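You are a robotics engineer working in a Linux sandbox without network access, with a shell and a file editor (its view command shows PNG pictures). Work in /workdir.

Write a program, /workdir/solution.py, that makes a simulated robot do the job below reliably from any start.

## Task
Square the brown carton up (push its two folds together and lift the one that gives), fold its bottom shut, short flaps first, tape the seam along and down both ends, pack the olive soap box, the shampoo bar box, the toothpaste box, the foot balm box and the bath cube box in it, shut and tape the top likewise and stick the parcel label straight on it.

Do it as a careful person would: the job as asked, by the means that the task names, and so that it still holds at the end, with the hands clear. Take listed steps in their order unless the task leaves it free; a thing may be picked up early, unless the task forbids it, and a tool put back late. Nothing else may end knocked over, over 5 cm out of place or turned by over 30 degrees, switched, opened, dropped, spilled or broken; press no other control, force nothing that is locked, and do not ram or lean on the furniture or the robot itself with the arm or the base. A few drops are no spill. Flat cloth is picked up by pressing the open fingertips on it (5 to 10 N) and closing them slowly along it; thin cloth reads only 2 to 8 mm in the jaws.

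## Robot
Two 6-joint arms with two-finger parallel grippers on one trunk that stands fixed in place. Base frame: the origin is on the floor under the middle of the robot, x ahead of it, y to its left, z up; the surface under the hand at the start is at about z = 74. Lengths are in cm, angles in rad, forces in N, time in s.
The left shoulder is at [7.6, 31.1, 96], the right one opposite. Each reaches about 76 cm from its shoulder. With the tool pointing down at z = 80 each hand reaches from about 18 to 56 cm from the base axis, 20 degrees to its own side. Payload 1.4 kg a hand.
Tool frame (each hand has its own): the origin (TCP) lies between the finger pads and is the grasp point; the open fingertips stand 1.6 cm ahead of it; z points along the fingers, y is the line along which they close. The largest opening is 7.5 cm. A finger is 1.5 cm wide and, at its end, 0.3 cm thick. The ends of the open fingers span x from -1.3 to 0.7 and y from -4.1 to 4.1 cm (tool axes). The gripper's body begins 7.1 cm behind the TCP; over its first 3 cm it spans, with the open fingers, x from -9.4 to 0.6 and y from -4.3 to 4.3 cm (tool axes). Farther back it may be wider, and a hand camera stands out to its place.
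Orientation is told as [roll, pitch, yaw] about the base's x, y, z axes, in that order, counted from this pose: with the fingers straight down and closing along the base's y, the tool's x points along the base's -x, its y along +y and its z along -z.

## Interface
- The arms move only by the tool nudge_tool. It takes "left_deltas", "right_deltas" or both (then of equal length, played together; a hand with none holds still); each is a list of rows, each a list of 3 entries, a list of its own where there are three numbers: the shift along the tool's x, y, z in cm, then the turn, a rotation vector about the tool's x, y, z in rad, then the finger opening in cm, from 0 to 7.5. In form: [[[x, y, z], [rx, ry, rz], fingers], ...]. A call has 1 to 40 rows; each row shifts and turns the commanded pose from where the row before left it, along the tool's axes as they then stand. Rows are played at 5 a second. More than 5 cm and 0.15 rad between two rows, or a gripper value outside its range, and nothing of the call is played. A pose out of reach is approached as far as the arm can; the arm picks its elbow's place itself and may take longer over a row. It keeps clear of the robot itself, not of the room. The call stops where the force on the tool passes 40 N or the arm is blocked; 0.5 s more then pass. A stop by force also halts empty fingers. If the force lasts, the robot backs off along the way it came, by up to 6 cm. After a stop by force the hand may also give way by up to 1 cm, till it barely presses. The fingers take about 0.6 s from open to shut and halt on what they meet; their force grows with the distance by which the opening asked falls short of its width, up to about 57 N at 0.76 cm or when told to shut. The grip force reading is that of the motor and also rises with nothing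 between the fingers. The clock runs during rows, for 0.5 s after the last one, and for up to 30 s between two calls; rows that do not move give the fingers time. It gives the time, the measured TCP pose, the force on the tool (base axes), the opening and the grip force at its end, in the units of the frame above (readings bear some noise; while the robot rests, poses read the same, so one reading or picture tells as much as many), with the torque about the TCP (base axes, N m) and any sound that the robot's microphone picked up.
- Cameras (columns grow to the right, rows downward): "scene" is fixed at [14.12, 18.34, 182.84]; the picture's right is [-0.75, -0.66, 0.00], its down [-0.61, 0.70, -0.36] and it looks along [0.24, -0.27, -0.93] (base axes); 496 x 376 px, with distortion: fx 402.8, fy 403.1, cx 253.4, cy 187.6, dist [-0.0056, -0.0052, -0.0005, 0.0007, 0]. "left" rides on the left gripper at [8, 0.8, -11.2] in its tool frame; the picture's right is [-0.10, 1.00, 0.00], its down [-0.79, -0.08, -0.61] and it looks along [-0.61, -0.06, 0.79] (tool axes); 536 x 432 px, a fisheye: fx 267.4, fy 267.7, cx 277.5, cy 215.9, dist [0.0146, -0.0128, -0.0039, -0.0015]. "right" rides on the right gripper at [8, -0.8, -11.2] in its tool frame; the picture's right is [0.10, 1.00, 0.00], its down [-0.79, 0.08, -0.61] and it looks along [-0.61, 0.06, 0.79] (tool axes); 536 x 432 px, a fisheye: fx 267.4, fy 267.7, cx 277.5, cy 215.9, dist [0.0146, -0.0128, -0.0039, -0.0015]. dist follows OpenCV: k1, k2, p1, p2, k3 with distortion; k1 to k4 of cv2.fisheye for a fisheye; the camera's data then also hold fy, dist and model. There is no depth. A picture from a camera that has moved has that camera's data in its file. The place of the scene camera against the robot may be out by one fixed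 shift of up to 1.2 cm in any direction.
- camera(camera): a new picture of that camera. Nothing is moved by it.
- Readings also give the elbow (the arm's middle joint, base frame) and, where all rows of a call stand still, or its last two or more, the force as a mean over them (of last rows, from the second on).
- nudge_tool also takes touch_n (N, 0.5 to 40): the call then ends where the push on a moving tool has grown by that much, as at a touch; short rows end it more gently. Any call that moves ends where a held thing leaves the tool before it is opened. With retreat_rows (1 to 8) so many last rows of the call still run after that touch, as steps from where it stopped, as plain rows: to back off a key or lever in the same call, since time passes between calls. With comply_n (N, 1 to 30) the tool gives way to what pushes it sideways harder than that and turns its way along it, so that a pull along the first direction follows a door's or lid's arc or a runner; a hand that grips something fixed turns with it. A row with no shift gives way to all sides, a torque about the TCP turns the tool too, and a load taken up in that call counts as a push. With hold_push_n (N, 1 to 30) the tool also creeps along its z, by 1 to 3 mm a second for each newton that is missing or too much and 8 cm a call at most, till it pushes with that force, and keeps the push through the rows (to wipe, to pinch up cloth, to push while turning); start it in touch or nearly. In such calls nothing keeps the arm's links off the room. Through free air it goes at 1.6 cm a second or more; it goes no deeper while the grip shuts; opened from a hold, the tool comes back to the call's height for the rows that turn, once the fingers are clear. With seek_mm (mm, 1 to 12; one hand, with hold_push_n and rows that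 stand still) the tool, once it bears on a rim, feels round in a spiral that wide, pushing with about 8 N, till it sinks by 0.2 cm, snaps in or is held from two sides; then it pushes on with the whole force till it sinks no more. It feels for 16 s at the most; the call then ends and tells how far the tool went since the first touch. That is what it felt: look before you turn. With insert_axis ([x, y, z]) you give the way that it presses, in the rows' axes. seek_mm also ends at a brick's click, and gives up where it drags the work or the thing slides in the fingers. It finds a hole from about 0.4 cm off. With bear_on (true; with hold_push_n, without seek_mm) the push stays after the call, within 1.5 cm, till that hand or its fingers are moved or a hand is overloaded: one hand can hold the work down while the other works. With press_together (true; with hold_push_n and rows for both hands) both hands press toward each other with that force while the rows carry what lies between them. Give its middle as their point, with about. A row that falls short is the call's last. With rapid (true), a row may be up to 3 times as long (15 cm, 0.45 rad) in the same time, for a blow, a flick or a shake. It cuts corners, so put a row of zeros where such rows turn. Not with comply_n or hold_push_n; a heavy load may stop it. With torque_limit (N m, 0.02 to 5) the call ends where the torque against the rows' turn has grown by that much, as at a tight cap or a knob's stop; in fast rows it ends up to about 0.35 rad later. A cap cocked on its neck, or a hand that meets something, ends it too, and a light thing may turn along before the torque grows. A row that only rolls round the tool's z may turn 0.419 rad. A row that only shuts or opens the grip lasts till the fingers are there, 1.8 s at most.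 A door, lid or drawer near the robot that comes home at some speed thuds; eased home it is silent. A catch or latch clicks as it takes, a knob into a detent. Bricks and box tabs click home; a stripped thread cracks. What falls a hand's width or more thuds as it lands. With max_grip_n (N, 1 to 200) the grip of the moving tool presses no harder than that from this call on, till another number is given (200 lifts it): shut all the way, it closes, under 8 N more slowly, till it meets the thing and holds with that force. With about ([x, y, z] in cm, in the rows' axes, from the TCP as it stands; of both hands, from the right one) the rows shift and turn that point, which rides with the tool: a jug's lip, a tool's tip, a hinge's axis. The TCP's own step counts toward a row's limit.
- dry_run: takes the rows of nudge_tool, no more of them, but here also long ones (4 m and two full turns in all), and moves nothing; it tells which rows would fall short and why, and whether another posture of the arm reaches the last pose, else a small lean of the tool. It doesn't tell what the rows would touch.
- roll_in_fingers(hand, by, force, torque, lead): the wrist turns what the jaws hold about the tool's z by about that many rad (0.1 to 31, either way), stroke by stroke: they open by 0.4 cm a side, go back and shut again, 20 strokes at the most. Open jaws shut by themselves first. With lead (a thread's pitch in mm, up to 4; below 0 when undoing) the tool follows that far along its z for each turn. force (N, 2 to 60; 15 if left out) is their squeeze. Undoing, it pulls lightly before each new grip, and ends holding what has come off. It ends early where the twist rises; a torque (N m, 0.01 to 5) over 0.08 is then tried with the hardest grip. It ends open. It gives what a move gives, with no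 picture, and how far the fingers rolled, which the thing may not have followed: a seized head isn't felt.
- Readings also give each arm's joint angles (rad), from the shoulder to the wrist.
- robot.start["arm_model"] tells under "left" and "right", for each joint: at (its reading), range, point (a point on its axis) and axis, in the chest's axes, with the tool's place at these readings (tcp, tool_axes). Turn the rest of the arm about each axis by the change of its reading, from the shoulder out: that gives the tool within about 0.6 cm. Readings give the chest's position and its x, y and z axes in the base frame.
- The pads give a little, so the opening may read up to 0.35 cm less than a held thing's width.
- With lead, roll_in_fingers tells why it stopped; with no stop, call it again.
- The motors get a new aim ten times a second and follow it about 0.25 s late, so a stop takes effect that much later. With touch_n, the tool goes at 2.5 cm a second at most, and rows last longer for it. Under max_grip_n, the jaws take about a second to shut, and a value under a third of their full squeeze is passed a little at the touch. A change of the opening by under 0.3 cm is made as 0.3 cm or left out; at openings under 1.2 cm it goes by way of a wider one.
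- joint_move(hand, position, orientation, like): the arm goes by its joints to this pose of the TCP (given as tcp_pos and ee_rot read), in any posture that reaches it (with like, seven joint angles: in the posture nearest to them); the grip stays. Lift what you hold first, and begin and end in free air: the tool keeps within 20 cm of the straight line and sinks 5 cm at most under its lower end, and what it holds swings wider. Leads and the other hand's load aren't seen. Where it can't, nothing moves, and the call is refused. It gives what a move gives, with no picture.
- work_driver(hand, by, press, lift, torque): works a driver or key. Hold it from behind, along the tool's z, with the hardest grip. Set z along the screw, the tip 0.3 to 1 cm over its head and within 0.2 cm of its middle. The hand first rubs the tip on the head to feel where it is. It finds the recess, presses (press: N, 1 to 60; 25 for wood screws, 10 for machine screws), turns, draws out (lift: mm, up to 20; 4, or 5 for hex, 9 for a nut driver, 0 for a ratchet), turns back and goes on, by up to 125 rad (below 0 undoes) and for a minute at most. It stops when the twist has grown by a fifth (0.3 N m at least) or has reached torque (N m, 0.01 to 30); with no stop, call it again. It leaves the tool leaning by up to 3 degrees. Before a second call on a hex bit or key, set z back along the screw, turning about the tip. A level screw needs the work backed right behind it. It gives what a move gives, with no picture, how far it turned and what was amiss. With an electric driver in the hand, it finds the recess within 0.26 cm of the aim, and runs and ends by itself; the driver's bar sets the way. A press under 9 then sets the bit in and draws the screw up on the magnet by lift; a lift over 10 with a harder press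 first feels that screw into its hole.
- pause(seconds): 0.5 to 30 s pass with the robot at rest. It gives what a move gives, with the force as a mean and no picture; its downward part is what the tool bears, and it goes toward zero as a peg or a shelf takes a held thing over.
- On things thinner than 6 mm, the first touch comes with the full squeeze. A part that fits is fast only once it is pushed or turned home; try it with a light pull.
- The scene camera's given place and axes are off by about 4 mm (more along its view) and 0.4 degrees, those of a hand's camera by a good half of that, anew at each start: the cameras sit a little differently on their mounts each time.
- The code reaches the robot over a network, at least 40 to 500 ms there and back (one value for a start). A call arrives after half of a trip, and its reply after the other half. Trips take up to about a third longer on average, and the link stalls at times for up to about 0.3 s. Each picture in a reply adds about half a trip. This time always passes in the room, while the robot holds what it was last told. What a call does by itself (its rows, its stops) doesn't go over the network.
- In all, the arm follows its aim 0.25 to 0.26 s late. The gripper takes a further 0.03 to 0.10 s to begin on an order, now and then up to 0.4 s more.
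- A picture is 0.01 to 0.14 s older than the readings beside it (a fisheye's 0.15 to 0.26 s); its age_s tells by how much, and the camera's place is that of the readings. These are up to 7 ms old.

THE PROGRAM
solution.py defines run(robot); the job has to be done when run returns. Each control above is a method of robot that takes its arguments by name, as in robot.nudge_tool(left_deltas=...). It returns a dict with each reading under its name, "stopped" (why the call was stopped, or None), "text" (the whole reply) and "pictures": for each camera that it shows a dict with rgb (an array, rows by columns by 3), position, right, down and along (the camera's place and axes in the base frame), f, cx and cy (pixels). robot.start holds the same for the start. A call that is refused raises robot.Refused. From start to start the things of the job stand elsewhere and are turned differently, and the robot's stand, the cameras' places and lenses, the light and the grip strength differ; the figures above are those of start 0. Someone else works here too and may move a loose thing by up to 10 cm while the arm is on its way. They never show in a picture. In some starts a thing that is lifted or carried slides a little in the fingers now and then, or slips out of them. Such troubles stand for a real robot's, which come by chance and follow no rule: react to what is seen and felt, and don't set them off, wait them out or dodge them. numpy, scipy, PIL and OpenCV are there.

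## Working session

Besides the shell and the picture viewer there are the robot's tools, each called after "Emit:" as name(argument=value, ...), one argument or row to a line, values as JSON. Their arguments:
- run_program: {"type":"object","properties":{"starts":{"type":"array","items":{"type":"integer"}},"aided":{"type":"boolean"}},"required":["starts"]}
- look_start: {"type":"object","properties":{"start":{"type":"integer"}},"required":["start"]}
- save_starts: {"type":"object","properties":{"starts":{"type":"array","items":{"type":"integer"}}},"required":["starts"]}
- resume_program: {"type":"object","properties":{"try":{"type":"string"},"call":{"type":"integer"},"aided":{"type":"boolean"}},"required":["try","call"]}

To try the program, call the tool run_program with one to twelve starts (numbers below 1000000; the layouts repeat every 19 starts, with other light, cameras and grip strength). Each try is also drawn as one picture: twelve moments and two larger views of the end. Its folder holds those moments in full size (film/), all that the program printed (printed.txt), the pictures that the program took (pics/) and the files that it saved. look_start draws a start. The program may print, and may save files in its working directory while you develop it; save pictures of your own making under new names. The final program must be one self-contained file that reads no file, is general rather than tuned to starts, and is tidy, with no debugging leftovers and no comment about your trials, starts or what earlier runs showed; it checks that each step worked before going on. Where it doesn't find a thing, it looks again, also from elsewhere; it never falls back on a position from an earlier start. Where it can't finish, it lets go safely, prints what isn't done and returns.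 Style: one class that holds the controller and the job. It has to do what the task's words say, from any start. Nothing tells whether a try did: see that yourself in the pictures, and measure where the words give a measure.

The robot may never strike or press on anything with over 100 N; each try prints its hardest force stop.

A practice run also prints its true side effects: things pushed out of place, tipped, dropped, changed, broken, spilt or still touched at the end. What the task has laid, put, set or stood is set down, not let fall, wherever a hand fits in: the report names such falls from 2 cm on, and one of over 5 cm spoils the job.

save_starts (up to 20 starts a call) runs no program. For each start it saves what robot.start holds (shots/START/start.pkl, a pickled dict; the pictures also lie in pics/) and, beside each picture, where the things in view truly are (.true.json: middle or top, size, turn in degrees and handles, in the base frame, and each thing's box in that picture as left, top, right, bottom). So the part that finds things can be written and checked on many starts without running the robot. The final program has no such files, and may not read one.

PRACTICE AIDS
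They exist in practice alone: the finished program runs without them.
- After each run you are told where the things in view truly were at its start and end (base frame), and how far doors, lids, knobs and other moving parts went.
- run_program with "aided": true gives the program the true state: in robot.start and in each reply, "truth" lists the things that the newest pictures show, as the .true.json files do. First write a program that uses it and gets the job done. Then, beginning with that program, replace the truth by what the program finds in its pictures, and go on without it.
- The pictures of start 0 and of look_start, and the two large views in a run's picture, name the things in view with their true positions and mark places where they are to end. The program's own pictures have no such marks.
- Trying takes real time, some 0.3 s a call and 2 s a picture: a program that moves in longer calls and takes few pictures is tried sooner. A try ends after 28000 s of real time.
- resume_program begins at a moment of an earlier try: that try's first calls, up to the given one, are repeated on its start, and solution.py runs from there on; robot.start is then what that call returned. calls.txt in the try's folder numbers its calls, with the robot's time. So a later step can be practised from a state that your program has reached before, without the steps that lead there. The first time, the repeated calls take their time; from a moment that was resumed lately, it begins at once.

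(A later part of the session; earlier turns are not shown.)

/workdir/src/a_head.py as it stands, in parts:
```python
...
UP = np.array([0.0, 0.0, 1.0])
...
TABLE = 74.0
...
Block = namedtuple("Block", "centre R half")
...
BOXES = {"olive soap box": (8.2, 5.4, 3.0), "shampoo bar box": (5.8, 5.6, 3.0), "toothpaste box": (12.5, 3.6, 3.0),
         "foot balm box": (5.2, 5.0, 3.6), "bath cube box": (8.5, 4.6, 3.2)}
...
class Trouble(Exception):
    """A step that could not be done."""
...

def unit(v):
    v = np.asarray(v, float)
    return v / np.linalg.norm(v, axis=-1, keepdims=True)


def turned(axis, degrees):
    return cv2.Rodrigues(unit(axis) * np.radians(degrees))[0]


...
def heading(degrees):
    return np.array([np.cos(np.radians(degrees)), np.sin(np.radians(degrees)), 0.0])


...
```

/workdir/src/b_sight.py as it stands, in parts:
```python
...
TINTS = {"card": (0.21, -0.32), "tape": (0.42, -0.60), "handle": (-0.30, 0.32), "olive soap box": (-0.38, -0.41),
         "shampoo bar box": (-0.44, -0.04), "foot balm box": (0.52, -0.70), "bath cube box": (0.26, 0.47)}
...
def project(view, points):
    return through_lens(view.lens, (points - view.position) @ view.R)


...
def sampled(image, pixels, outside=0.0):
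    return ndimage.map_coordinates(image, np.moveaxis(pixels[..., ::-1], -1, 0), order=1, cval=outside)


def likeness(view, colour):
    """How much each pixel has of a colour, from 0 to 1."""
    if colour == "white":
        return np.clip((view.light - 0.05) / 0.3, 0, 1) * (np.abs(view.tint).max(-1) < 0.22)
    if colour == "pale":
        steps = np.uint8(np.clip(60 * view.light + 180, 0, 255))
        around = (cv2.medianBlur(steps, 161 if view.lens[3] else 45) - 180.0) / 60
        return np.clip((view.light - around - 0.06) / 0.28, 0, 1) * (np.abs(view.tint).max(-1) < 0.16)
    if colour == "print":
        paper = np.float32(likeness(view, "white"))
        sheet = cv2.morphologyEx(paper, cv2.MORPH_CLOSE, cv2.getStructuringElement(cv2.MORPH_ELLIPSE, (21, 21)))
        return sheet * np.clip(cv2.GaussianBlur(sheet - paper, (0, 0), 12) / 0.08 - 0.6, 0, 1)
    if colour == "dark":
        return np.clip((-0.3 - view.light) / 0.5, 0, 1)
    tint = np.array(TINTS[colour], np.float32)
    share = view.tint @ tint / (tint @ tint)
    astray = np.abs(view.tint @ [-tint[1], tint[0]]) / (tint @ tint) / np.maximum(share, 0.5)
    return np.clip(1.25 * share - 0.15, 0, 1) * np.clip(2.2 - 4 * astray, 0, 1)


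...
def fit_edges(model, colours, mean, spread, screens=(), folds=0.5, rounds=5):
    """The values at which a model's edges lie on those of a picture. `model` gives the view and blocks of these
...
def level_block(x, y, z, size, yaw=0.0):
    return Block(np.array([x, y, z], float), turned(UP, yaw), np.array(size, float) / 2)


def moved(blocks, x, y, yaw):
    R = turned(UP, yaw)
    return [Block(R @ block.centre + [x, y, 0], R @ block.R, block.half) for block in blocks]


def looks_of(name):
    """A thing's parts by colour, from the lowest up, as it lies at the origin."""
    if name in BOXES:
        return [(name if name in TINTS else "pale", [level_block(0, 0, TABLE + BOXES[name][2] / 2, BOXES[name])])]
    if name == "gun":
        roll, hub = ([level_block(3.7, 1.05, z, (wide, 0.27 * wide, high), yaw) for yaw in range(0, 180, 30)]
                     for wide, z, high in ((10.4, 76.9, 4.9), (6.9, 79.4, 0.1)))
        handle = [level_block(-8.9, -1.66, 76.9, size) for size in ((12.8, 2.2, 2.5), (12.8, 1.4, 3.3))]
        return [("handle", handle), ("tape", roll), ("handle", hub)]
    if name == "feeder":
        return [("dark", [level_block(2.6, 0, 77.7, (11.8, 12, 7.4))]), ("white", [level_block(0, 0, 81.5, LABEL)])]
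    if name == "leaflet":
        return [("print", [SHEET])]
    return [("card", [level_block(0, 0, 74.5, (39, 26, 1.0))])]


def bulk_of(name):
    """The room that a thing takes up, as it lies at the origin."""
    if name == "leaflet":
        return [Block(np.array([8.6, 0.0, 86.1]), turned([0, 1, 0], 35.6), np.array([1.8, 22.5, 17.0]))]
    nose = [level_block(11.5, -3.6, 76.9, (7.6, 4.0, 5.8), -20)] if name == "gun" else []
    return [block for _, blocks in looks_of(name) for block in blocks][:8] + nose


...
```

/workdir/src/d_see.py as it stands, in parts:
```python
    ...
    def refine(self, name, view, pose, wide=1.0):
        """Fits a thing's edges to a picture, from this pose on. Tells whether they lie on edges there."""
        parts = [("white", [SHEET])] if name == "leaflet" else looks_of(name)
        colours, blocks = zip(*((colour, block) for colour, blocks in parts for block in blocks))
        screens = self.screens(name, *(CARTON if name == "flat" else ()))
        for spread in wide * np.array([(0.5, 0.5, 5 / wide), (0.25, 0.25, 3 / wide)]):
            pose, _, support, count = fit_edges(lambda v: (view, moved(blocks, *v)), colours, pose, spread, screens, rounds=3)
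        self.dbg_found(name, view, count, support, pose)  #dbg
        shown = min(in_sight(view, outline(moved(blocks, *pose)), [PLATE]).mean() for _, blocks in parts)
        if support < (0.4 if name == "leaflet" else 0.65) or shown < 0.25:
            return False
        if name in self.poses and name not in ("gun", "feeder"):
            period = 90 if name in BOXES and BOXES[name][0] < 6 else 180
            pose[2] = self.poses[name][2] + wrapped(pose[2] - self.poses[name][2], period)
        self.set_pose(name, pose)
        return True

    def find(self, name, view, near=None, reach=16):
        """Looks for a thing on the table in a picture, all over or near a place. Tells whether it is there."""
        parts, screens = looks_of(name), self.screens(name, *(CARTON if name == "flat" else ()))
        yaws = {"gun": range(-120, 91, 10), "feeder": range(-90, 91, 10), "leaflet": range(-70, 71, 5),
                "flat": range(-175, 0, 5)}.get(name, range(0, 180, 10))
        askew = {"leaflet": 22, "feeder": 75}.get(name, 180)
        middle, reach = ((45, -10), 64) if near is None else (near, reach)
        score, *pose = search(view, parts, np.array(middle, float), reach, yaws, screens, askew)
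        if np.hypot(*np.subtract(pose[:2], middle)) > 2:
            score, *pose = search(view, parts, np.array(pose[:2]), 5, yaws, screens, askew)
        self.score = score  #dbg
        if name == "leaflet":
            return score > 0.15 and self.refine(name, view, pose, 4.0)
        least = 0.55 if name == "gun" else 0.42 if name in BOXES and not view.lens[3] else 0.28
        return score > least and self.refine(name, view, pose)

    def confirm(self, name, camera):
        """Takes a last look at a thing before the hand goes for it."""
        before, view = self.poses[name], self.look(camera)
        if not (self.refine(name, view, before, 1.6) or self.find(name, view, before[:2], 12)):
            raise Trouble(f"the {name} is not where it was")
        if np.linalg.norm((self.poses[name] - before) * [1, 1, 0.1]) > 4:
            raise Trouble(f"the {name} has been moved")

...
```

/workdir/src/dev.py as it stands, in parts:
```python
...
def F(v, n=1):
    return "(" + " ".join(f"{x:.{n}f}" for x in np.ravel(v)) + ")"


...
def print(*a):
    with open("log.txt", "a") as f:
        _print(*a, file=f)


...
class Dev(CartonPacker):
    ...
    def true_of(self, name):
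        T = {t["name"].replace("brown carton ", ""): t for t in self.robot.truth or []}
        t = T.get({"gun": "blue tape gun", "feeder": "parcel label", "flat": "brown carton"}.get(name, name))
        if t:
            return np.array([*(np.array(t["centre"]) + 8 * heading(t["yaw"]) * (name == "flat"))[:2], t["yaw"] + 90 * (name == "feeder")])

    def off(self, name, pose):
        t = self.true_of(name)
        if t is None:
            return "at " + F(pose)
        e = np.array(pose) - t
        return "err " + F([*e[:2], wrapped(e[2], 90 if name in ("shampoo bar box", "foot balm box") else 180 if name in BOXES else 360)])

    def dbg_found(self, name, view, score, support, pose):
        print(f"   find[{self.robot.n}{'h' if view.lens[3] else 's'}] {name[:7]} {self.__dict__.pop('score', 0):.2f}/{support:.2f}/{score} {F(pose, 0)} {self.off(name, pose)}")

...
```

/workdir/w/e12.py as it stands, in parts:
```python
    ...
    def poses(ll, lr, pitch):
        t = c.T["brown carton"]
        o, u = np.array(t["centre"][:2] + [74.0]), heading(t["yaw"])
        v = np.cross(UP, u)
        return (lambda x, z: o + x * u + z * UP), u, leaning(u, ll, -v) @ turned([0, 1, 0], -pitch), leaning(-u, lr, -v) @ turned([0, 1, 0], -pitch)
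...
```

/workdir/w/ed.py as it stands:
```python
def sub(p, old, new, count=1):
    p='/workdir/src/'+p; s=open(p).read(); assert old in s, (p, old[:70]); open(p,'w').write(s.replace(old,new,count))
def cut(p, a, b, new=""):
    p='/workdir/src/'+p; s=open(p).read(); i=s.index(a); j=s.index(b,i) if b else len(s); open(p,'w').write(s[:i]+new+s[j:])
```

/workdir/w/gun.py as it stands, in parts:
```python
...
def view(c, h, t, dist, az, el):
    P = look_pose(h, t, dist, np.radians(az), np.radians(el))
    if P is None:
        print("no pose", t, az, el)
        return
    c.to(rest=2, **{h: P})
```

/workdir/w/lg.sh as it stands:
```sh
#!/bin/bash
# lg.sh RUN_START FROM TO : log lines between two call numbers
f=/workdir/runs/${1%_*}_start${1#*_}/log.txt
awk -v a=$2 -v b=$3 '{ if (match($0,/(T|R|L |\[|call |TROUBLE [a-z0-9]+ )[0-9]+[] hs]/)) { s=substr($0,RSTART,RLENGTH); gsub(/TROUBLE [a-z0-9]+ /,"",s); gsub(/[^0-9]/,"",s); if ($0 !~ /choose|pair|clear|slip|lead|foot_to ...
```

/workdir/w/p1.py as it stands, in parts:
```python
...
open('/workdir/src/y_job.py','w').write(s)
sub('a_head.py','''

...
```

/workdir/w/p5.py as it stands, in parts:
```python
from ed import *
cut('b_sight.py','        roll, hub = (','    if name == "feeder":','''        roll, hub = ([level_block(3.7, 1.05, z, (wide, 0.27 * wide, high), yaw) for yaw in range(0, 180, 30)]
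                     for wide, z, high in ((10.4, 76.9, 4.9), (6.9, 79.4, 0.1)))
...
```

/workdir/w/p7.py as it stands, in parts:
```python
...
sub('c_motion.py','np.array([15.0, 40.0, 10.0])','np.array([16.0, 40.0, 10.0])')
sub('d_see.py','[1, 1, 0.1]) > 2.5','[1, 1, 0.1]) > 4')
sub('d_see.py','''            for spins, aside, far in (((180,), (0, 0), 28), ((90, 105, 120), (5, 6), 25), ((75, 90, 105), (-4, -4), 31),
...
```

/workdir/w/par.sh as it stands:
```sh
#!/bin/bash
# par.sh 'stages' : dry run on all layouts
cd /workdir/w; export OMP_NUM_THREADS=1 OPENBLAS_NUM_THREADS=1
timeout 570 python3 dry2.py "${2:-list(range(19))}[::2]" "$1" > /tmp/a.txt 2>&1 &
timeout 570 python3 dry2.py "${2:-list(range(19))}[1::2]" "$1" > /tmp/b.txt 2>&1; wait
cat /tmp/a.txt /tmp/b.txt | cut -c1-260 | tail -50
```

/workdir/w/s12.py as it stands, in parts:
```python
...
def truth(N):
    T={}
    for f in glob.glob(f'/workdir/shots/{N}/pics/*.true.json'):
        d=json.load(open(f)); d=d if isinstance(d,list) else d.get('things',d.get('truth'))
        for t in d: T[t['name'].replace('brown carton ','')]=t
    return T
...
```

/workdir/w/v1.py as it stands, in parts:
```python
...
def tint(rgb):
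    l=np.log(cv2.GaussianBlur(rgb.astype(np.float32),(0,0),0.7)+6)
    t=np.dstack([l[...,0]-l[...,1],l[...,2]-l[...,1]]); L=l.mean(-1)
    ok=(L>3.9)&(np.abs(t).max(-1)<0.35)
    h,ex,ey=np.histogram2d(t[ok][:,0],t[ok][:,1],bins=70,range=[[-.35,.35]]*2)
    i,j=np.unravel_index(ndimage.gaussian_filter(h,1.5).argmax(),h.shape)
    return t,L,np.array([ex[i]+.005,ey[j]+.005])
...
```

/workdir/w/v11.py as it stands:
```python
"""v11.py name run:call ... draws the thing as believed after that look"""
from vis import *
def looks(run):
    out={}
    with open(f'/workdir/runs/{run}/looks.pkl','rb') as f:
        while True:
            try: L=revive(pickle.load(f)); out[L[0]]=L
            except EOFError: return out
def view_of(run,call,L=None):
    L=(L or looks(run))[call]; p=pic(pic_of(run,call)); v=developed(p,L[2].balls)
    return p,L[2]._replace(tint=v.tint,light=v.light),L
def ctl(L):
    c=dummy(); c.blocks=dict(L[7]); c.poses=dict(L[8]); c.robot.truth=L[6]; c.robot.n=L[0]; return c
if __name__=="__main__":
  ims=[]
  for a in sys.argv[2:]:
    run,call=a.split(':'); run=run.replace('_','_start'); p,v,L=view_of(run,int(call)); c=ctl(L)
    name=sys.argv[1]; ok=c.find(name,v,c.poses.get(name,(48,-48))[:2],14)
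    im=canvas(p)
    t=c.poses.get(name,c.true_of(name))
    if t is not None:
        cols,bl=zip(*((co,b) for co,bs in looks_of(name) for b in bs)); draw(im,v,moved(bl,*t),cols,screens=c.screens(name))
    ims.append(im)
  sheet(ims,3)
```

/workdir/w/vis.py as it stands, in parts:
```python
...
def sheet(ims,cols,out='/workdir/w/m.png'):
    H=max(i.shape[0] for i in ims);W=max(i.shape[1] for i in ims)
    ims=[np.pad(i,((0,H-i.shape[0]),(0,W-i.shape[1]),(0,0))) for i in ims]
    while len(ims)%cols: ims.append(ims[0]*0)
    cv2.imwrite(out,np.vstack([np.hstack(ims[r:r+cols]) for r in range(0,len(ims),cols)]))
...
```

View /workdir/w/m.png

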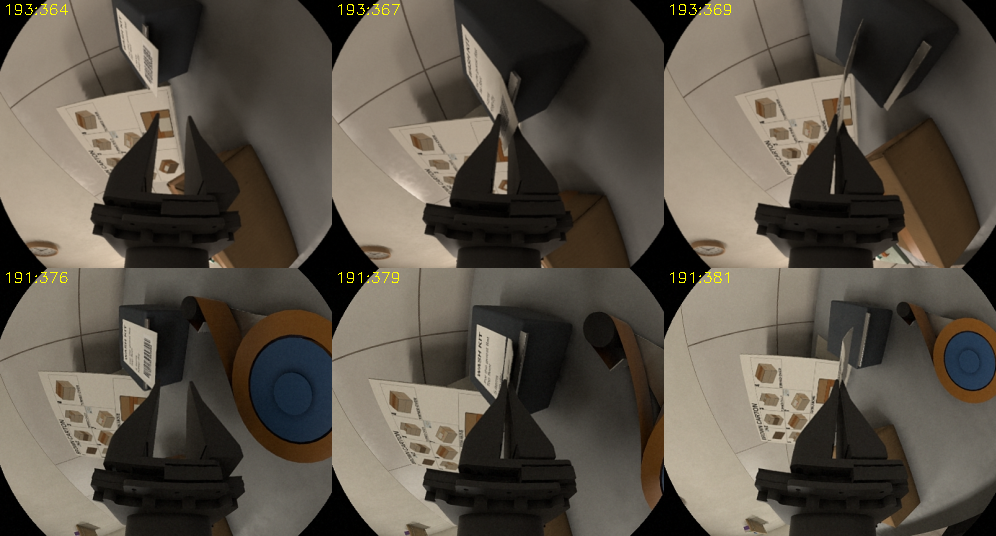

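```bash
cd /workdir/w; ./par.sh "make_room()"; cat s12.py | head -30
```

```text
0 ok gun(50 -56 -4)(50 -56 26) l:foot l:toot l:sham flat(44 -11) t=93 calls=42 cpu=5
2 ok gun(47 -39 10)(47 -45 30) l:foot flat(44 -11) t=61 calls=26 cpu=4
4 ok gun(49 -54 16)(49 -54 26) l:oliv l:toot l:bath flat(44 -9) t=96 calls=42 cpu=4
   (no truth for gun )
6 ok gun(46 -47 10)(46 -47 30) l:oliv l:sham l:toot r:foot [r -1.6 foot balm box in move] l:foot flat(44 -11) t=142 calls=60 cpu=6
   (no truth for gun )
8 ok gun(37 -47 10)(37 -47 15) l:sham l:oliv l:foot flat(42 -11) t=100 calls=42 cpu=4
   (no truth for gun )
10 ok gun(52 -47 10)(46 -47 30) l:sham l:foot dragloliv dragloliv l:oliv flat(44 -11) t=137 calls=49 cpu=5
12 ok gun(36 -44 12)(36 -44 22) l:oliv l:bath l:foot flat(42 -7) t=99 calls=42 cpu=3
   (no truth for gun )
14 ok l:sham l:bath l:oliv r:foot [r -1.8 foot balm box in move] l:foot flat(41 -13) [l 0.2 robot in move] [l 0.2 robot in move] t=121 calls=49 cpu=6
   (no truth for gun )
16 ok gun(52 -47 10)(52 -47 35) l:oliv dragltoot l:toot flat(44 -11) t=100 calls=38 cpu=3
   (no truth for gun )
18 ok [r -1.3 feeder in move] gun(33 -47 10)(33 -53 10) [r 0.1 feeder in move] l:toot [l 0.0 robot in move] l:oliv [l 0.3 robot in move] l:bath l:sham l:foot flat(41 -1) t=130 calls=58 cpu=5
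1 ok l:sham l:toot l:oliv l:foot flat(44 -7) t=92 calls=39 cpu=7
3 ok l:bath l:toot flat(42 -11) t=59 calls=23 cpu=4
5 ok gun(48 -47 16)(48 -47 31) l:oliv l:toot l:foot flat(44 -11) t=93 calls=42 cpu=3
   (no truth for gun )
7 ok gun(37 -47 10)(37 -47 20) l:oliv l:toot l:foot flat(41 -9) t=92 calls=42 cpu=3
9 ok gun(47 -49 12)(47 -49 27) l:sham dragloliv l:oliv flat(44 -11) t=94 calls=38 cpu=4
11 ok gun(43 -39 17)(43 -45 27) l:toot flat(44 -9) t=62 calls=26 cpu=2
   (no truth for gun )
13 ok gun(46 -47 10)(46 -47 30) l:toot l:bath r:foot [r -1.8 foot balm box in move] l:foot flat(44 -11) t=123 calls=52 cpu=5
15 TROUBLE make_room() the olive soap box cannot be fetched | fetch < clear_site < make_room < <module> l:sham dragltoot [r -0.3 toothpaste box in move] dragrtoot dragrtoot r:bath [r -1.7 bath cube box in move] [r -0.3 bath cube box in move] dragrbath [r -0.6 
17 ok gun(48 -48 0)(45 -48 25) l:sham draglbath l:bath l:foot flat(44 -11) t=113 calls=46 cpu=4
import json,glob,numpy as np,cv2
def truth(N):
    T={}
    for f in glob.glob(f'/workdir/shots/{N}/pics/*.true.json'):
        d=json.load(open(f)); d=d if isinstance(d,list) else d.get('things',d.get('truth'))
        for t in d: T[t['name'].replace('brown carton ','')]=t
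    return T
if __name__=="__main__":
  tiles=[]
  for N in range(19):
    T=truth(N); im=np.full((400,560,3),255,np.uint8)
    P=lambda p:(int(280-4*p[1]),int(380-4*p[0]))
    def rect(c,yaw,sx,sy,col,th=1):
        u=np.array([np.cos(np.radians(yaw)),np.sin(np.radians(yaw))]); v=np.array([-u[1],u[0]])
        pts=np.array([P(np.array(c[:2])+a*sx/2*u+b*sy/2*v) for a,b in((1,1),(1,-1),(-1,-1),(-1,1))])
        cv2.polylines(im,[pts],True,col,th) if th>0 else cv2.fillPoly(im,[pts],col)
    for s in(1,-1):
        cv2.circle(im,P((6,30*s)),4*50,(220,220,220)); cv2.circle(im,P((6,30*s)),4*64,(235,200,200)); cv2.circle(im,P((6,30*s)),4,(0,0,0),-1)
    cv2.circle(im,P((42,-4)),4*18,(0,0,255))
    cols={'olive':(0,160,0),'shampoo':(160,160,0),'toothpaste':(120,120,120),'foot':(0,140,255),'bath':(160,0,160)}
    for k,t in T.items():
        if 'box' in k: rect(t['centre'],t['yaw'],*t['size'][:2],cols[k.split()[0]],-1)
        elif k=='brown carton':
            u=np.array([np.cos(np.radians(t['yaw'])),np.sin(np.radians(t['yaw']))]); rect(np.array(t['centre'][:2])+8*u,t['yaw'],39,26,(40,90,150),2)
        elif 'centre' in t and 'flap' not in k and 'wall' not in k: rect(t['centre'],t['yaw'],*t['size'][:2],(200,80,0)); cv2.putText(im,k[:14],P(t['centre']),0,0.4,(0,0,0))
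    cv2.putText(im,str(N),(5,25),0,0.9,(0,0,0),2); cv2.rectangle(im,(0,0),(559,399),(0,0,0))
    tiles.append(cv2.resize(im,None,fx=.72,fy=.72,interpolation=cv2.INTER_AREA))
  tiles.append(tiles[0]*0+255)
  cv2.imwrite('/workdir/w/m.png',np.vstack([np.hstack(tiles[i:i+4]) for i in range(0,20,4)]))
```

```bash
cd /workdir/w; cat > /tmp/q.py <<'E'
from s12 import *
for N in range(19):
    T=truth(N); out=[]
    for k,t in T.items():
        if 'box' in k:
            c=np.array(t['centre'][:2]); dl=c-(6,30); dr=c-(6,-30)
            w=lambda a:(a+90)%180-90
            if np.hypot(*dl)>52: out.append(f"{k[:4]} ({c[0]:.0f},{c[1]:.0f}) L{np.hypot(*dl):.0f}/{w(t['yaw']-np.degrees(np.arctan2(dl[1],dl[0]))):.0f} R{np.hypot(*dr):.0f}/{w(t['yaw']-np.degrees(np.arctan2(dr[1],dr[0]))):.0f}")
    print(N,sum('box' in k for k in T),*out)
E
PYTHONPATH=. python3 /tmp/q.py; python3 - <<'E'
import cv2
im=cv2.imread([f for f in __import__('glob').glob('/workdir/shots/15/pics/*scene.png')][0]); cv2.imwrite('/workdir/w/m.png',cv2.resize(im,None,fx=1.6,fy=1.6))
E
```

```text
Traceback (most recent call last):
  File "/tmp/q.py", line 1, in <module>
    from s12 import *
  File "/workdir/w/s12.py", line 1, in <module>
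    import json,glob,numpy as np,cv2
ModuleNotFoundError: No module named 'cv2'
```

```bash
cd /workdir/w; PYTHONPATH=.:$PYTHONPATH python3 /tmp/q.py
```

```text
0 5 sham (61,9) L59/-5 R67/-61 toot (62,20) L56/60 R75/8
1 5 foot (53,-6) L59/26 R53/-38
2 5 bath (61,40) L56/43 R89/2
3 5 toot (54,0) L56/32 R56/-32
4 5 toot (57,5) L57/-3 R62/-63 bath (64,18) L59/49 R75/-3
5 5 foot (66,9) L64/31 R72/-21 bath (60,26) L54/17 R77/-34
6 5 toot (61,16) L56/22 R72/-32 foot (68,-8) L73/65 R66/13
7 5 foot (53,5) L53/82 R58/17
8 5 foot (53,-16) L65/75 R49/13
9 5 oliv (65,29) L59/85 R83/39
10 5 oliv (67,-5) L70/-70 R66/58 foot (71,13) L67/-14 R78/-62 bath (60,21) L54/-9 R74/-62
11 5
12 5 foot (59,0) L61/74 R61/15
13 5 foot (67,-17) L77/-17 R62/-67 bath (66,2) L66/-47 R68/80
14 5 oliv (52,2) L53/-49 R56/65 foot (56,-17) L69/-53 R52/69
15 5 oliv (63,-17) L74/45 R58/-8 foot (69,-4) L72/10 R68/-41 bath (43,-8) L53/-42 R43/62
16 5 oliv (67,32) L61/-65 R87/72 toot (71,17) L66/86 R80/39
17 5 foot (62,2) L62/46 R64/-10 bath (65,19) L60/81 R76/30
18 5 foot (52,-9) L61/3 R51/-61
```

View /workdir/w/m.png

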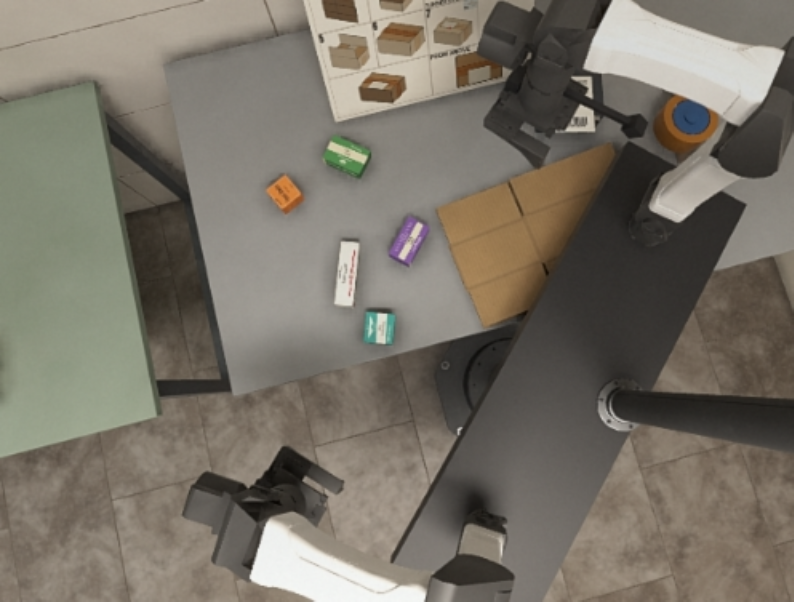

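```bash
cd /workdir/w; cat > v15.py <<'E'
from v11 import *
ims=[]
for run in ("075_start190","075_start191","075_start193","075_start199","075_start200","075_start207"):
    Ls=looks(run); n=0
    for call,L in Ls.items():
        c=ctl(L); t=c.true_of("toothpaste box")
        T=[x for x in L[6] or [] if x["name"]=="toothpaste box"]
        if t is None or T[0]["centre"][2]>76: continue
        if L[1]=="scene" and call!=min(Ls) and not (run[-3:]=="190" and call in (397,398,399,400)): continue
        cen=np.array([*t[:2],75.5])
        if L[1]!="scene" and (np.linalg.norm(L[2].position-cen)>24 or n>=3): continue
        n+=L[1]!="scene"
        p,v,L=view_of(run,call,Ls); b=moved(looks_of("toothpaste box")[0][1],*t)[0]
        g=np.array([(x,y,1) for x in np.linspace(-.8,.8,9) for y in (-.5,0,.5)]); px=project(v,b.centre+(g*b.half)@b.R.T)
        ring=project(v,cen-1.5*UP+np.array([heading(a)*9 for a in range(0,360,30)]))
        s=lambda q:F([np.median(sampled(v.light,q)),*(np.median(sampled(v.tint[...,k],q)) for k in (0,1))],2)
        print(run[-3:],call,L[1],s(px),s(ring))
        x,y=project(v,cen).astype(int); r=110 if L[1]!="scene" else 55
        crop=lambda im:cv2.resize(np.pad(im,((300,300),(300,300),(0,0)))[y+300-r:y+300+r,x+300-r:x+300+r],(166,166))
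        ims+=[crop(p['rgb'][...,::-1]),crop(np.uint8(255*likeness(v,"pale"))[...,None].repeat(3,2))]
sheet(ims[:36],6)
E
python3 v15.py
```

```text
190 2 scene (0.43 0.02 -0.03) (0.08 -0.00 -0.00)
190 58 left (0.09 0.00 -0.00) (-0.24 -0.02 0.03)
190 384 left (0.43 0.02 -0.03) (-0.01 -0.00 0.00)
190 394 left (0.26 -0.01 0.00) (-0.09 -0.03 0.03)
190 398 scene (0.51 0.02 -0.03) (0.16 -0.00 0.00)
191 2 scene (0.42 0.05 -0.03) (-0.02 -0.01 0.00)
191 6 left (0.00 0.00 0.00) (0.00 0.00 0.00)
191 44 left (0.38 0.03 -0.03) (0.09 0.00 0.00)
191 53 left (0.00 0.00 0.00) (0.00 0.00 0.00)
193 2 scene (0.46 0.02 -0.04) (0.05 -0.01 -0.01)
193 44 left (-0.06 0.02 -0.01) (-0.15 -0.02 0.02)
193 211 left (-0.43 0.00 0.02) (-0.20 0.00 0.00)
193 218 left (-0.43 -0.01 0.03) (-0.28 0.00 0.00)
199 2 scene (0.43 0.03 -0.03) (-0.01 -0.00 -0.00)
200 2 scene (0.47 0.03 -0.03) (0.07 -0.01 0.00)
200 12 left (0.00 0.00 0.00) (0.00 0.00 0.00)
200 43 left (0.00 0.00 0.00) (0.00 0.00 0.00)
200 52 left (0.00 0.00 0.00) (0.00 0.00 0.00)
207 2 scene (0.54 0.03 -0.03) (0.10 0.00 0.00)
207 49 left (0.42 0.02 -0.04) (-0.05 0.00 0.00)
207 72 left (0.00 0.00 0.00) (0.00 0.00 0.00)
```

View /workdir/w/m.png

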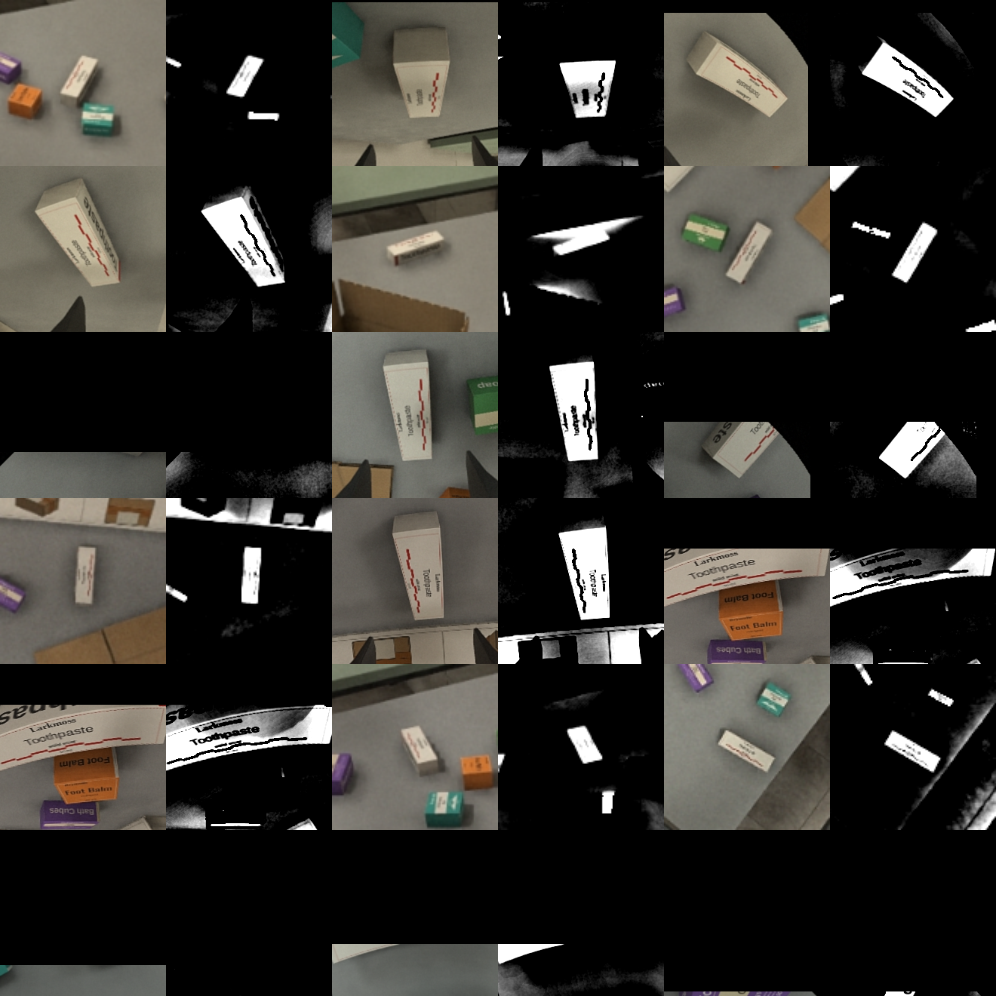

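```bash
cd /workdir/w; cp -r ../src /tmp/src_075; cat > /tmp/p.py <<'E'
from ed import *
# ---- sight
cut('b_sight.py','''        steps = np.uint8(np.clip(60 * view.light + 180, 0, 255))''','''    if colour == "print":''','''        steps, size = np.uint8(np.clip(60 * view.light + 180, 0, 255)), 161 if view.lens[3] else 45
        around = np.maximum(cv2.medianBlur(steps, size), cv2.morphologyEx(steps, cv2.MORPH_OPEN, np.ones((size // 2,) * 2)))
        shade = np.clip(((np.float32(steps) - around) / 60 - 0.05) / 0.25, 0, 1) * (np.abs(view.tint).max(-1) < 0.16)
        return cv2.morphologyEx(shade, cv2.MORPH_CLOSE, np.ones((size // 30 * 2 + 1,) * 2))
''')
sub('b_sight.py','''def moved(blocks, x, y, yaw):
    R = turned(UP, yaw)
    return [Block(R @ block.centre + [x, y, 0], R''','''def moved(blocks, x, y, yaw, z=0.0):
    R = turned(UP, yaw)
    return [Block(R @ block.centre + [x, y, z], R''')
sub('b_sight.py','''    if name in BOXES:
        return [(name if name in TINTS else "pale", [level_block(0, 0, TABLE + BOXES[name][2] / 2, BOXES[name])])]
''','''    if name == "toothpaste box":
        return [("pale", [level_block(0, 0, TABLE + BOXES[name][2], (*BOXES[name][:2], 0.02))])]
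    if name in BOXES:
        return [(name, bulk_of(name))]
''')
sub('b_sight.py','''    if name == "leaflet":
        return [Block(np.array([8.6''','''    if name in BOXES:
        return [level_block(0, 0, TABLE + BOXES[name][2] / 2, BOXES[name])]
    if name == "leaflet":
        return [Block(np.array([8.6''')
sub('d_see.py','''        for spread in wide * np.array([(0.5, 0.5, 5 / wide), (0.25, 0.25, 3 / wide)]):
            pose, _, support, count = fit_edges(lambda v: (view, moved(blocks, *v)), colours, pose, spread, screens, rounds=3)
        self.dbg_found(name, view, count, support, pose)  #dbg
''','''        values, rise = [*pose, 0.0], 0.6 if view.lens[3] else 0.01
        for spread in ((0.5 * wide, 0.5 * wide, 5, rise), (0.25 * wide, 0.25 * wide, 3, rise / 2)):
            fit = fit_edges(lambda v: (view, moved(blocks, *v)), colours, values, spread, screens, rounds=3)
            values, pose, support = fit.values, fit.values[:3], fit.support
        self.dbg_found(name, view, F(values[3]), support, pose)  #dbg
''')
sub('a_head.py','''def unit(v):''','''class Moved(Trouble):
    """A thing has been found at another place than the one for which a step was planned."""


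def unit(v):''')
sub('d_see.py','''            raise Trouble(f"the {name} has been moved")''','''            raise Moved(f"the {name} has been moved")''')
E
PYTHONPATH=.:$PYTHONPATH python3 /tmp/p.py; cat > v16.py <<'E'
"""replay the hand-camera confirms and scene finds of a run with the present code"""
from v11 import *
import re, off
off.print=lambda *a: None
for run in sys.argv[1:]:
    run=run.replace('_','_start'); Ls=looks(run); out=[]
    for m in re.finditer(r"find\[(\d+)([hs])\] (\S+)[^/]*/([.0-9]+)/\S+ \(.*?\) err \((.*?)\)",open(f'/workdir/runs/{run}/log.txt').read()):
        call=int(m[1]); name=[n for n in ("gun","feeder","flat",*BOXES) if n.startswith(m[3])]
        if not name or (m[2]=='s' and name[0]!="toothpaste box") or (call,name) in out or call<8: continue
        out.append((call,name)); name=name[0]
        p,v,L=view_of(run,call,Ls); c=ctl(L); log=[]
        c.dbg_found=lambda n,v,z,s,p: log.append(f"{s:.2f} z{z} {c.off(n,p)}")
        before=c.off(name,c.poses[name])
        ok=c.refine(name,v,c.poses[name],1.6) or c.find(name,v,c.poses[name][:2],12)
        _print=off._print; _print(run[-3:],call,m[2],name[:4],"prior",before[4:],"old",m[4],m[5],"| new",*log,"" if ok else "FAIL")
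E
python3 v16.py 075_190 075_193 075_207 | cut -c1-150
```

```text
Traceback (most recent call last):
  File "/workdir/w/v16.py", line 13, in <module>
    before=c.off(name,c.poses[name])
                      ~~~~~~~^^^^^^
KeyError: 'gun'
```

```bash
cd /workdir/w; sed -i 's/^        before=c.off/        if name not in c.poses: continue\n        before=c.off/' v16.py; python3 v16.py 075_190 075_193 075_207 | grep -v " s toot.*new 0.[89]\| s toot.*new 1.0" | cut -c1-130
```

```text
190 35 s toot prior (-0.8 1.9 2.4) old 0.76 0.1 0.9 2.6 | new 0.00 z(0.0) err (-0.8 1.9 2.4) FAIL
190 37 h gun prior (-0.0 0.3 -0.6) old 0.84 -0.0 -0.2 -1.2 | new 0.84 z(0.2) err (-0.2 -0.2 -1.2) 
190 49 h foot prior (0.1 0.6 3.6) old 0.82 -0.4 0.0 2.9 | new 0.86 z(-1.0) err (-0.1 -0.5 -0.4) 
190 58 h toot prior (0.1 0.9 2.6) old 0.68 -0.5 0.4 -0.2 | new 0.99 z(-0.1) err (-0.3 0.6 -0.2) 
190 67 h sham prior (0.3 0.5 4.7) old 0.94 -0.4 0.3 -1.3 | new 0.95 z(-0.5) err (0.0 0.1 -0.1) 
190 150 h gun prior (0.8 0.0 0.4) old 0.92 0.1 0.2 0.1 | new 0.90 z(0.4) err (0.0 0.4 -0.2) 
190 152 h gun prior (0.1 0.2 0.1) old 0.79 0.1 -0.1 0.1 | new 0.90 z(1.0) err (0.1 -0.1 -0.6) 
190 207 h gun prior (0.4 0.1 0.1) old 0.92 0.1 0.2 -0.1 | new 0.90 z(0.4) err (0.0 0.5 -0.4) 
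190 207 s toot prior (-0.5 0.4 -0.1) old 0.83 0.7 4.8 -7.7 | new 0.00 z(0.0) err (-0.5 0.4 -0.1) FAIL
190 212 h gun prior (0.1 0.2 -0.1) old 0.93 -0.0 0.4 -0.2 | new 0.93 z(0.1) err (-0.0 0.5 -0.2) 
190 214 h gun prior (-0.0 0.4 -0.2) old 0.80 0.1 -0.1 -0.6 | new 0.89 z(1.0) err (-0.0 -0.1 -1.3) 
190 268 h gun prior (0.4 -0.4 -0.6) old 0.93 0.1 0.2 -0.6 | new 0.90 z(0.5) err (-0.0 0.4 -0.9) 
190 268 s toot prior (0.7 4.8 -7.7) old 0.84 0.7 4.9 -7.8 | new 0.00 z(0.0) err (0.7 4.8 -7.7) FAIL
190 273 h gun prior (0.1 0.2 -0.6) old 0.94 0.1 0.2 -0.5 | new 0.93 z(0.3) err (0.0 0.3 -0.7) 
190 275 h gun prior (0.1 0.2 -0.5) old 0.77 0.1 -0.1 -0.7 | new 0.85 z(1.0) err (0.1 -0.1 -1.4) 
190 354 h sham prior (-0.1 1.1 0.6) old 0.96 -0.7 0.2 -0.7 | new 0.95 z(-0.4) err (-0.3 0.3 -0.9) 
190 364 h foot prior (0.2 1.6 -7.8) old 0.71 -0.8 0.5 -1.0 | new 0.79 z(-0.8) err (0.5 0.3 -0.2) 
190 374 h oliv prior (-0.1 1.0 4.6) old 0.96 -0.4 0.3 -0.0 | new 0.96 z(-0.2) err (-0.3 0.4 0.0) 
190 384 h bath prior (0.2 0.9 -4.2) old 0.95 -0.6 0.3 -0.4 | new 0.98 z(-0.4) err (-0.6 0.1 -0.6) 
190 394 h toot prior (0.7 4.9 -7.8) old 0.23 0.6 3.8 -0.1 | new 0.07 z(0.0) err (0.7 4.8 -6.7) 0.86 z(-0.6) err (-0.5 0.4 0.0) 
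190 400 h gun prior (-0.0 -0.2 0.3) old 0.94 0.1 0.2 0.1 | new 0.93 z(0.4) err (0.0 0.4 -0.1) 
190 400 s toot prior (0.7 4.9 -7.8) old 0.81 0.9 4.9 -7.7 | new 0.00 z(0.0) err (0.7 4.9 -7.8) FAIL
190 403 h toot prior (0.9 4.9 -7.7) old 0.23 0.7 3.7 -0.4 | new 0.07 z(0.0) err (0.9 4.7 -6.0) 0.89 z(-0.5) err (-0.6 0.3 -0.3) 
190 411 h gun prior (0.1 0.2 0.1) old 0.93 0.1 0.2 0.2 | new 0.91 z(0.4) err (-0.0 0.4 -0.1) 
190 411 s toot prior (0.9 4.9 -7.7) old 0.81 0.9 4.9 -7.6 | new 0.00 z(0.0) err (0.9 4.9 -7.7) FAIL
190 414 h toot prior (0.9 4.9 -7.6) old 0.24 0.6 3.7 -0.4 | new 0.07 z(0.0) err (1.0 4.7 -6.5) 0.86 z(-0.5) err (-0.6 0.3 -0.2) 
193 35 h bath prior (-0.3 0.4 0.9) old 0.86 -0.7 1.0 0.4 | new 0.98 z(-0.6) err (-0.8 0.8 0.2) 
193 44 h toot prior (0.2 0.4 -0.1) old 0.77 0.9 0.9 1.2 | new 1.00 z(-0.5) err (-0.6 0.9 1.3) 
193 122 h gun prior (0.2 -0.5 0.7) old 0.94 0.1 0.4 1.1 | new 0.96 z(0.4) err (0.1 0.3 0.7) 
193 201 h sham prior (-0.9 0.5 1.8) old 0.85 -1.9 1.9 2.0 | new 0.85 z(-0.0) err (-1.8 1.9 1.8) 
193 211 h foot prior (-0.7 0.7 1.0) old 0.38 -1.6 1.1 4.9 | new 0.98 z(-1.2) err (-1.7 1.4 4.2) 
193 218 h foot prior (-0.7 0.9 0.9) old 0.35 -1.6 1.1 2.6 | new 0.96 z(-1.1) err (-1.7 1.5 3.9) 
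193 225 h foot prior (-0.7 0.8 0.7) old 0.44 -1.3 1.3 8.4 | new 0.93 z(-1.2) err (-1.5 1.4 4.1) 
193 235 h oliv prior (-0.5 0.2 0.5) old 0.96 -0.7 0.2 1.0 | new 0.95 z(0.4) err (-0.6 0.4 1.0) 
193 245 h bath prior (-0.5 0.7 2.8) old 0.89 -1.0 1.4 1.3 | new 1.00 z(-0.5) err (-0.9 1.4 1.3) 
193 255 h toot prior (-0.6 0.9 2.1) old 0.69 -2.2 1.7 1.3 | new 1.00 z(-0.4) err (-1.7 2.0 1.2) 
193 305 h gun prior (0.3 -0.5 0.1) old 0.97 0.1 0.3 0.4 | new 0.97 z(0.4) err (0.1 0.3 -0.0) 
193 364 h feed prior (0.3 0.1 0.1) old 0.70 1.3 0.5 0.5 | new 0.75 z(0.3) err (-0.3 0.5 0.2) 
207 35 s toot prior (-0.1 1.2 -0.6) old 0.74 1.1 0.5 -1.2 | new 0.00 z(0.0) err (-0.1 1.2 -0.6) FAIL
207 37 h gun prior (0.5 -0.5 -0.0) old 0.89 0.3 -1.0 -0.8 | new 0.88 z(-0.2) err (0.5 -0.9 -0.7) 
207 49 h sham prior (0.9 0.3 -0.2) old 0.81 0.5 -0.0 -0.3 | new 0.82 z(-0.2) err (0.6 -0.1 -0.2) 
207 63 h bath prior (1.2 0.3 -0.1) old 0.96 1.0 0.1 0.1 | new 0.96 z(0.3) err (0.8 -0.1 -0.2) 
207 72 h foot prior (1.1 0.0 0.2) old 0.97 1.0 -1.1 4.2 | new 0.96 z(-0.3) err (1.0 -1.6 2.5) 
207 150 h gun prior (0.9 -0.4 -0.0) old 0.93 0.5 -0.4 -0.3 | new 0.92 z(0.3) err (0.4 -0.3 -0.4) 
207 150 s toot prior (1.1 0.5 -1.2) old 0.74 1.3 2.0 0.0 | new 0.00 z(0.0) err (1.1 0.5 -1.2) FAIL
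207 157 h gun prior (0.5 -0.4 -0.3) old 0.93 0.5 -0.4 -0.2 | new 0.93 z(0.3) err (0.5 -0.2 -0.3) 
207 157 s toot prior (1.3 2.0 0.0) old 0.74 1.1 0.5 -1.2 | new 0.00 z(0.0) err (1.3 2.0 0.0) FAIL
```

```bash
cd /workdir; grep -h "offsets" runs/075_start*/log.txt | cut -c1-220; grep -h "calibrate" runs/075_start193/log.txt; w/lg.sh 075_193 199 212 210; ls w/*.py | tr '\n' ' '; ls runs/072*
```

```text
   offsets (-0.6 0.7 -0.8 2.1 -0.3 0.7 -0.1 -0.8 1.1 -1.1 0.3 2.6) scene (0.93 -0.90 0.05) misses (1.3 3.1 3.0 2.6 2.0 3.2 4.3 3.4 2.3 2.9 0.8 2.4 2.3 1.7)
   offsets (-0.8 1.2 -1.3 3.4 0.5 -4.0 1.1 -1.1 1.5 -1.6 2.5 0.4) scene (0.30 -0.12 0.31) misses (2.7 2.3 2.1 2.2 1.0 2.2 3.4 1.8 2.2 3.0 0.6 3.1 3.1 1.9)
   offsets (-0.4 3.0 -2.7 5.5 2.4 -2.6 0.8 -2.0 1.9 -1.7 1.3 1.7) scene (-1.54 0.24 0.78) misses (2.2 3.4 4.0 2.5 2.2 2.2 3.9 1.7 1.7 2.7 1.9 2.5 4.1 2.6)
   offsets (-0.6 1.9 -1.6 4.4 -0.2 -0.9 1.4 -1.2 1.1 -0.9 2.0 -1.8) scene (-1.46 0.49 0.31) misses (3.6 3.0 1.3 2.8 3.3 2.7 3.4 1.8 4.0 3.7 4.0 3.7 2.8 2.4)
   offsets (-0.4 0.8 -0.9 3.1 -0.8 0.1 -0.5 -0.0 0.1 1.5 -1.4 -0.8) scene (-0.42 -0.37 -0.15) misses (3.7 3.8 1.5 1.2 3.2 1.0 2.0 3.2 0.9 1.8 1.9 1.3)
   offsets (1.0 -1.7 1.9 -3.3 1.5 1.7 0.9 0.1 0.3 -1.7 2.1 -1.3) scene (0.91 -0.64 -0.59) misses (2.1 1.7 3.1 2.3 3.1 3.8 4.4 1.6 2.2 2.8 5.0 2.6 3.6 3.6)
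   calibrate left (1.6 1.7 -0.7 6.8 0.9 -2.1) (0.87) 295
   calibrate left (-0.1 0.1 -0.4 -1.0 0.9 -0.8) (0.78) 430
   calibrate left (0.4 0.5 -0.4 -0.2 0.8 -0.5) (0.91) 447
   calibrate left (-0.0 -0.5 0.4 0.3 -0.3 -0.1) (0.81) 380
   calibrate left (0.4 -0.0 0.1 0.6 -0.5 0.1) (0.87) 509
   calibrate left (0.2 -0.1 -0.0 0.3 -0.1 0.3) (0.86) 639
   calibrate left (-0.2 -0.6 0.0 -0.7 -0.2 -0.6) (0.89) 441
   calibrate right (-1.4 -0.1 -0.1 -0.6 -2.4 -1.8) (0.89) 495
   calibrate right (-0.0 0.0 0.0 -0.4 0.2 0.2) (0.87) 379
   calibrate right (-0.4 0.1 -0.2 0.1 -0.5 -0.0) (0.88) 214
   calibrate right (0.1 -0.3 0.1 0.4 0.6 0.0) (0.81) 572
   calibrate right (-0.0 0.1 -0.2 0.6 -0.2 0.2) (0.80) 225
   calibrate right (0.3 -0.0 1.0 0.2 1.0 -0.1) (0.77) 516
   calibrate right (0.0 -0.4 0.3 0.4 0.3 0.1) (0.87) 593
   SEE[199] (40.5 0.1 79.3) yaw -42 sh 90 fl (-1 1 -0 -1) agree 0.95/0.95 sup 0.78 | err (-0.3 0.1) yaw 1.1 sh 0.0 true flaps (-1 1 -0 -1) | exp (-0.5 -0.1) 1 -0
== turn call 199 t=488
   choose pack the shampoo bar box [(-1.16, 'left', ((0, -50, 0, 0), 0, 0))]
      clear ['1.1 l0 (-1 5 -6)', '1.0 l0 (-1 5 -6)', '1.0 l0 (-1 5 -6)', '1.0 l0 (-1 5 -6)', '1.4 l0 (-1 5 -6)', '4.2 s0 (0 -4 1)'] tcp (-8.2 2.7 4.1)
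   find[201h] shampoo 0.00/0.85/90 (31 48 168) err (-1.9 1.9 2.0)
  T203 picked shampoo bar box wall=89 fbf=91 ftf=1 lbf=96 ltf=-1 ([46.4, 6.0, 79.2], -43.0, 90) 
       l: e=(0.1 -0.1 0.4) f=(3.5 -0.1 -4.8) g=5.68 
  T206 set shampoo bar box wall=89 bbf=91 btf=-1 fbf=91 ftf=1 rbf=97 ([46.4, 6.0, 79.2], -43.0, 90) 
       l: e=(0.3 0.0 0.8) f=(3.2 -1.3 -2.9) g=5.68 
  T209 packed wall=89 btf=-1 fbf=91 ftf=1 ltf=-1 rbf=96 ([46.4, 6.0, 79.2], -43.0, 90) 
        shampoo  (-8.8 4.4 2.6) yaw -89 tilt 6 [74.8, 78.3]
   choose pack the foot balm box [(-1.31, 'left', ((0, -50, 0, 0), 0, 0))]
      clear ['0.7 w3 (-1 -5 -6)', '0.7 l1 (-1 -5 -6)', '0.8 l1 (-1 -5 -6)', '1.1 l1 (-1 -5 -6)', '1.3 s0 (-1 3 1)', '4.6 s0 (0 3 1)'] tcp (-8.5 -2.4 4.3)
   find[211h] foot ba 0.00/0.38/54 (48 41 116) err (-1.6 1.1 4.9)
   find[211h] foot ba 0.67/0.61/52 (47 44 112) err (-2.8 3.9 1.5)
!! TROUBLE pack 211 the foot balm box is not where it was | None | confirm < pick < pack < pack_boxes
w/base.py w/c1.py w/c2.py w/cam.py w/dev.py w/dry.py w/dry2.py w/e1.py w/e10.py w/e11.py w/e12.py w/e13.py w/e14.py w/e15.py w/e16.py w/e17.py w/e18.py w/e19.py w/e2.py w/e20.py w/e21.py w/e22.py w/e23.py w/e24.py w/e25.py w/e26.py w/e27.py w/e28.py w/e29.py w/e3.py w/e30.py w/e31.py w/e32.py w/e33.py w/e34.py w/e35.py w/e36.py w/e37.py w/e38.py w/e39.py w/e4.py w/e40.py w/e41.py w/e42.py w/e5.py w/e6.py w/e7.py w/e8.py w/e9.py w/ed.py w/gun.py w/kin.py w/look.py w/mont.py w/off.py w/p1.py w/p2.py w/p3.py w/p4.py w/p5.py w/p6.py w/p7.py w/p8.py w/s1.py w/s10.py w/s11.py w/s12.py w/s13.py w/s14.py w/s15.py w/s16.py w/s17.py w/s2.py w/s20.py w/s21.py w/s22.py w/s23.py w/s3.py w/s4.py w/s5.py w/s6.py w/s7.py w/s8.py w/s9.py w/see.py w/t1.py w/t2.py w/t3.py w/t4.py w/t5.py w/t6.py w/t7.py w/v1.py w/v10.py w/v11.py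 w/v12.py w/v13.py w/v14.py w/v15.py w/v16.py w/v2.py w/v3.py w/v4.py w/v5.py w/v6.py w/v7.py w/v8.py w/v9.py w/vis.py runs/072_start0:
calls.txt
film
film.png
log.pkl
pics
printed.txt
solution.py

runs/072_start18:
calls.txt
film
film.png
log.pkl
pics
printed.txt
solution.py

runs/072_start4:
calls.txt
film
film.png
log.pkl
pics
printed.txt
solution.py

runs/072_start5:
calls.txt
film
film.png
log.pkl
pics
printed.txt
solution.py
```

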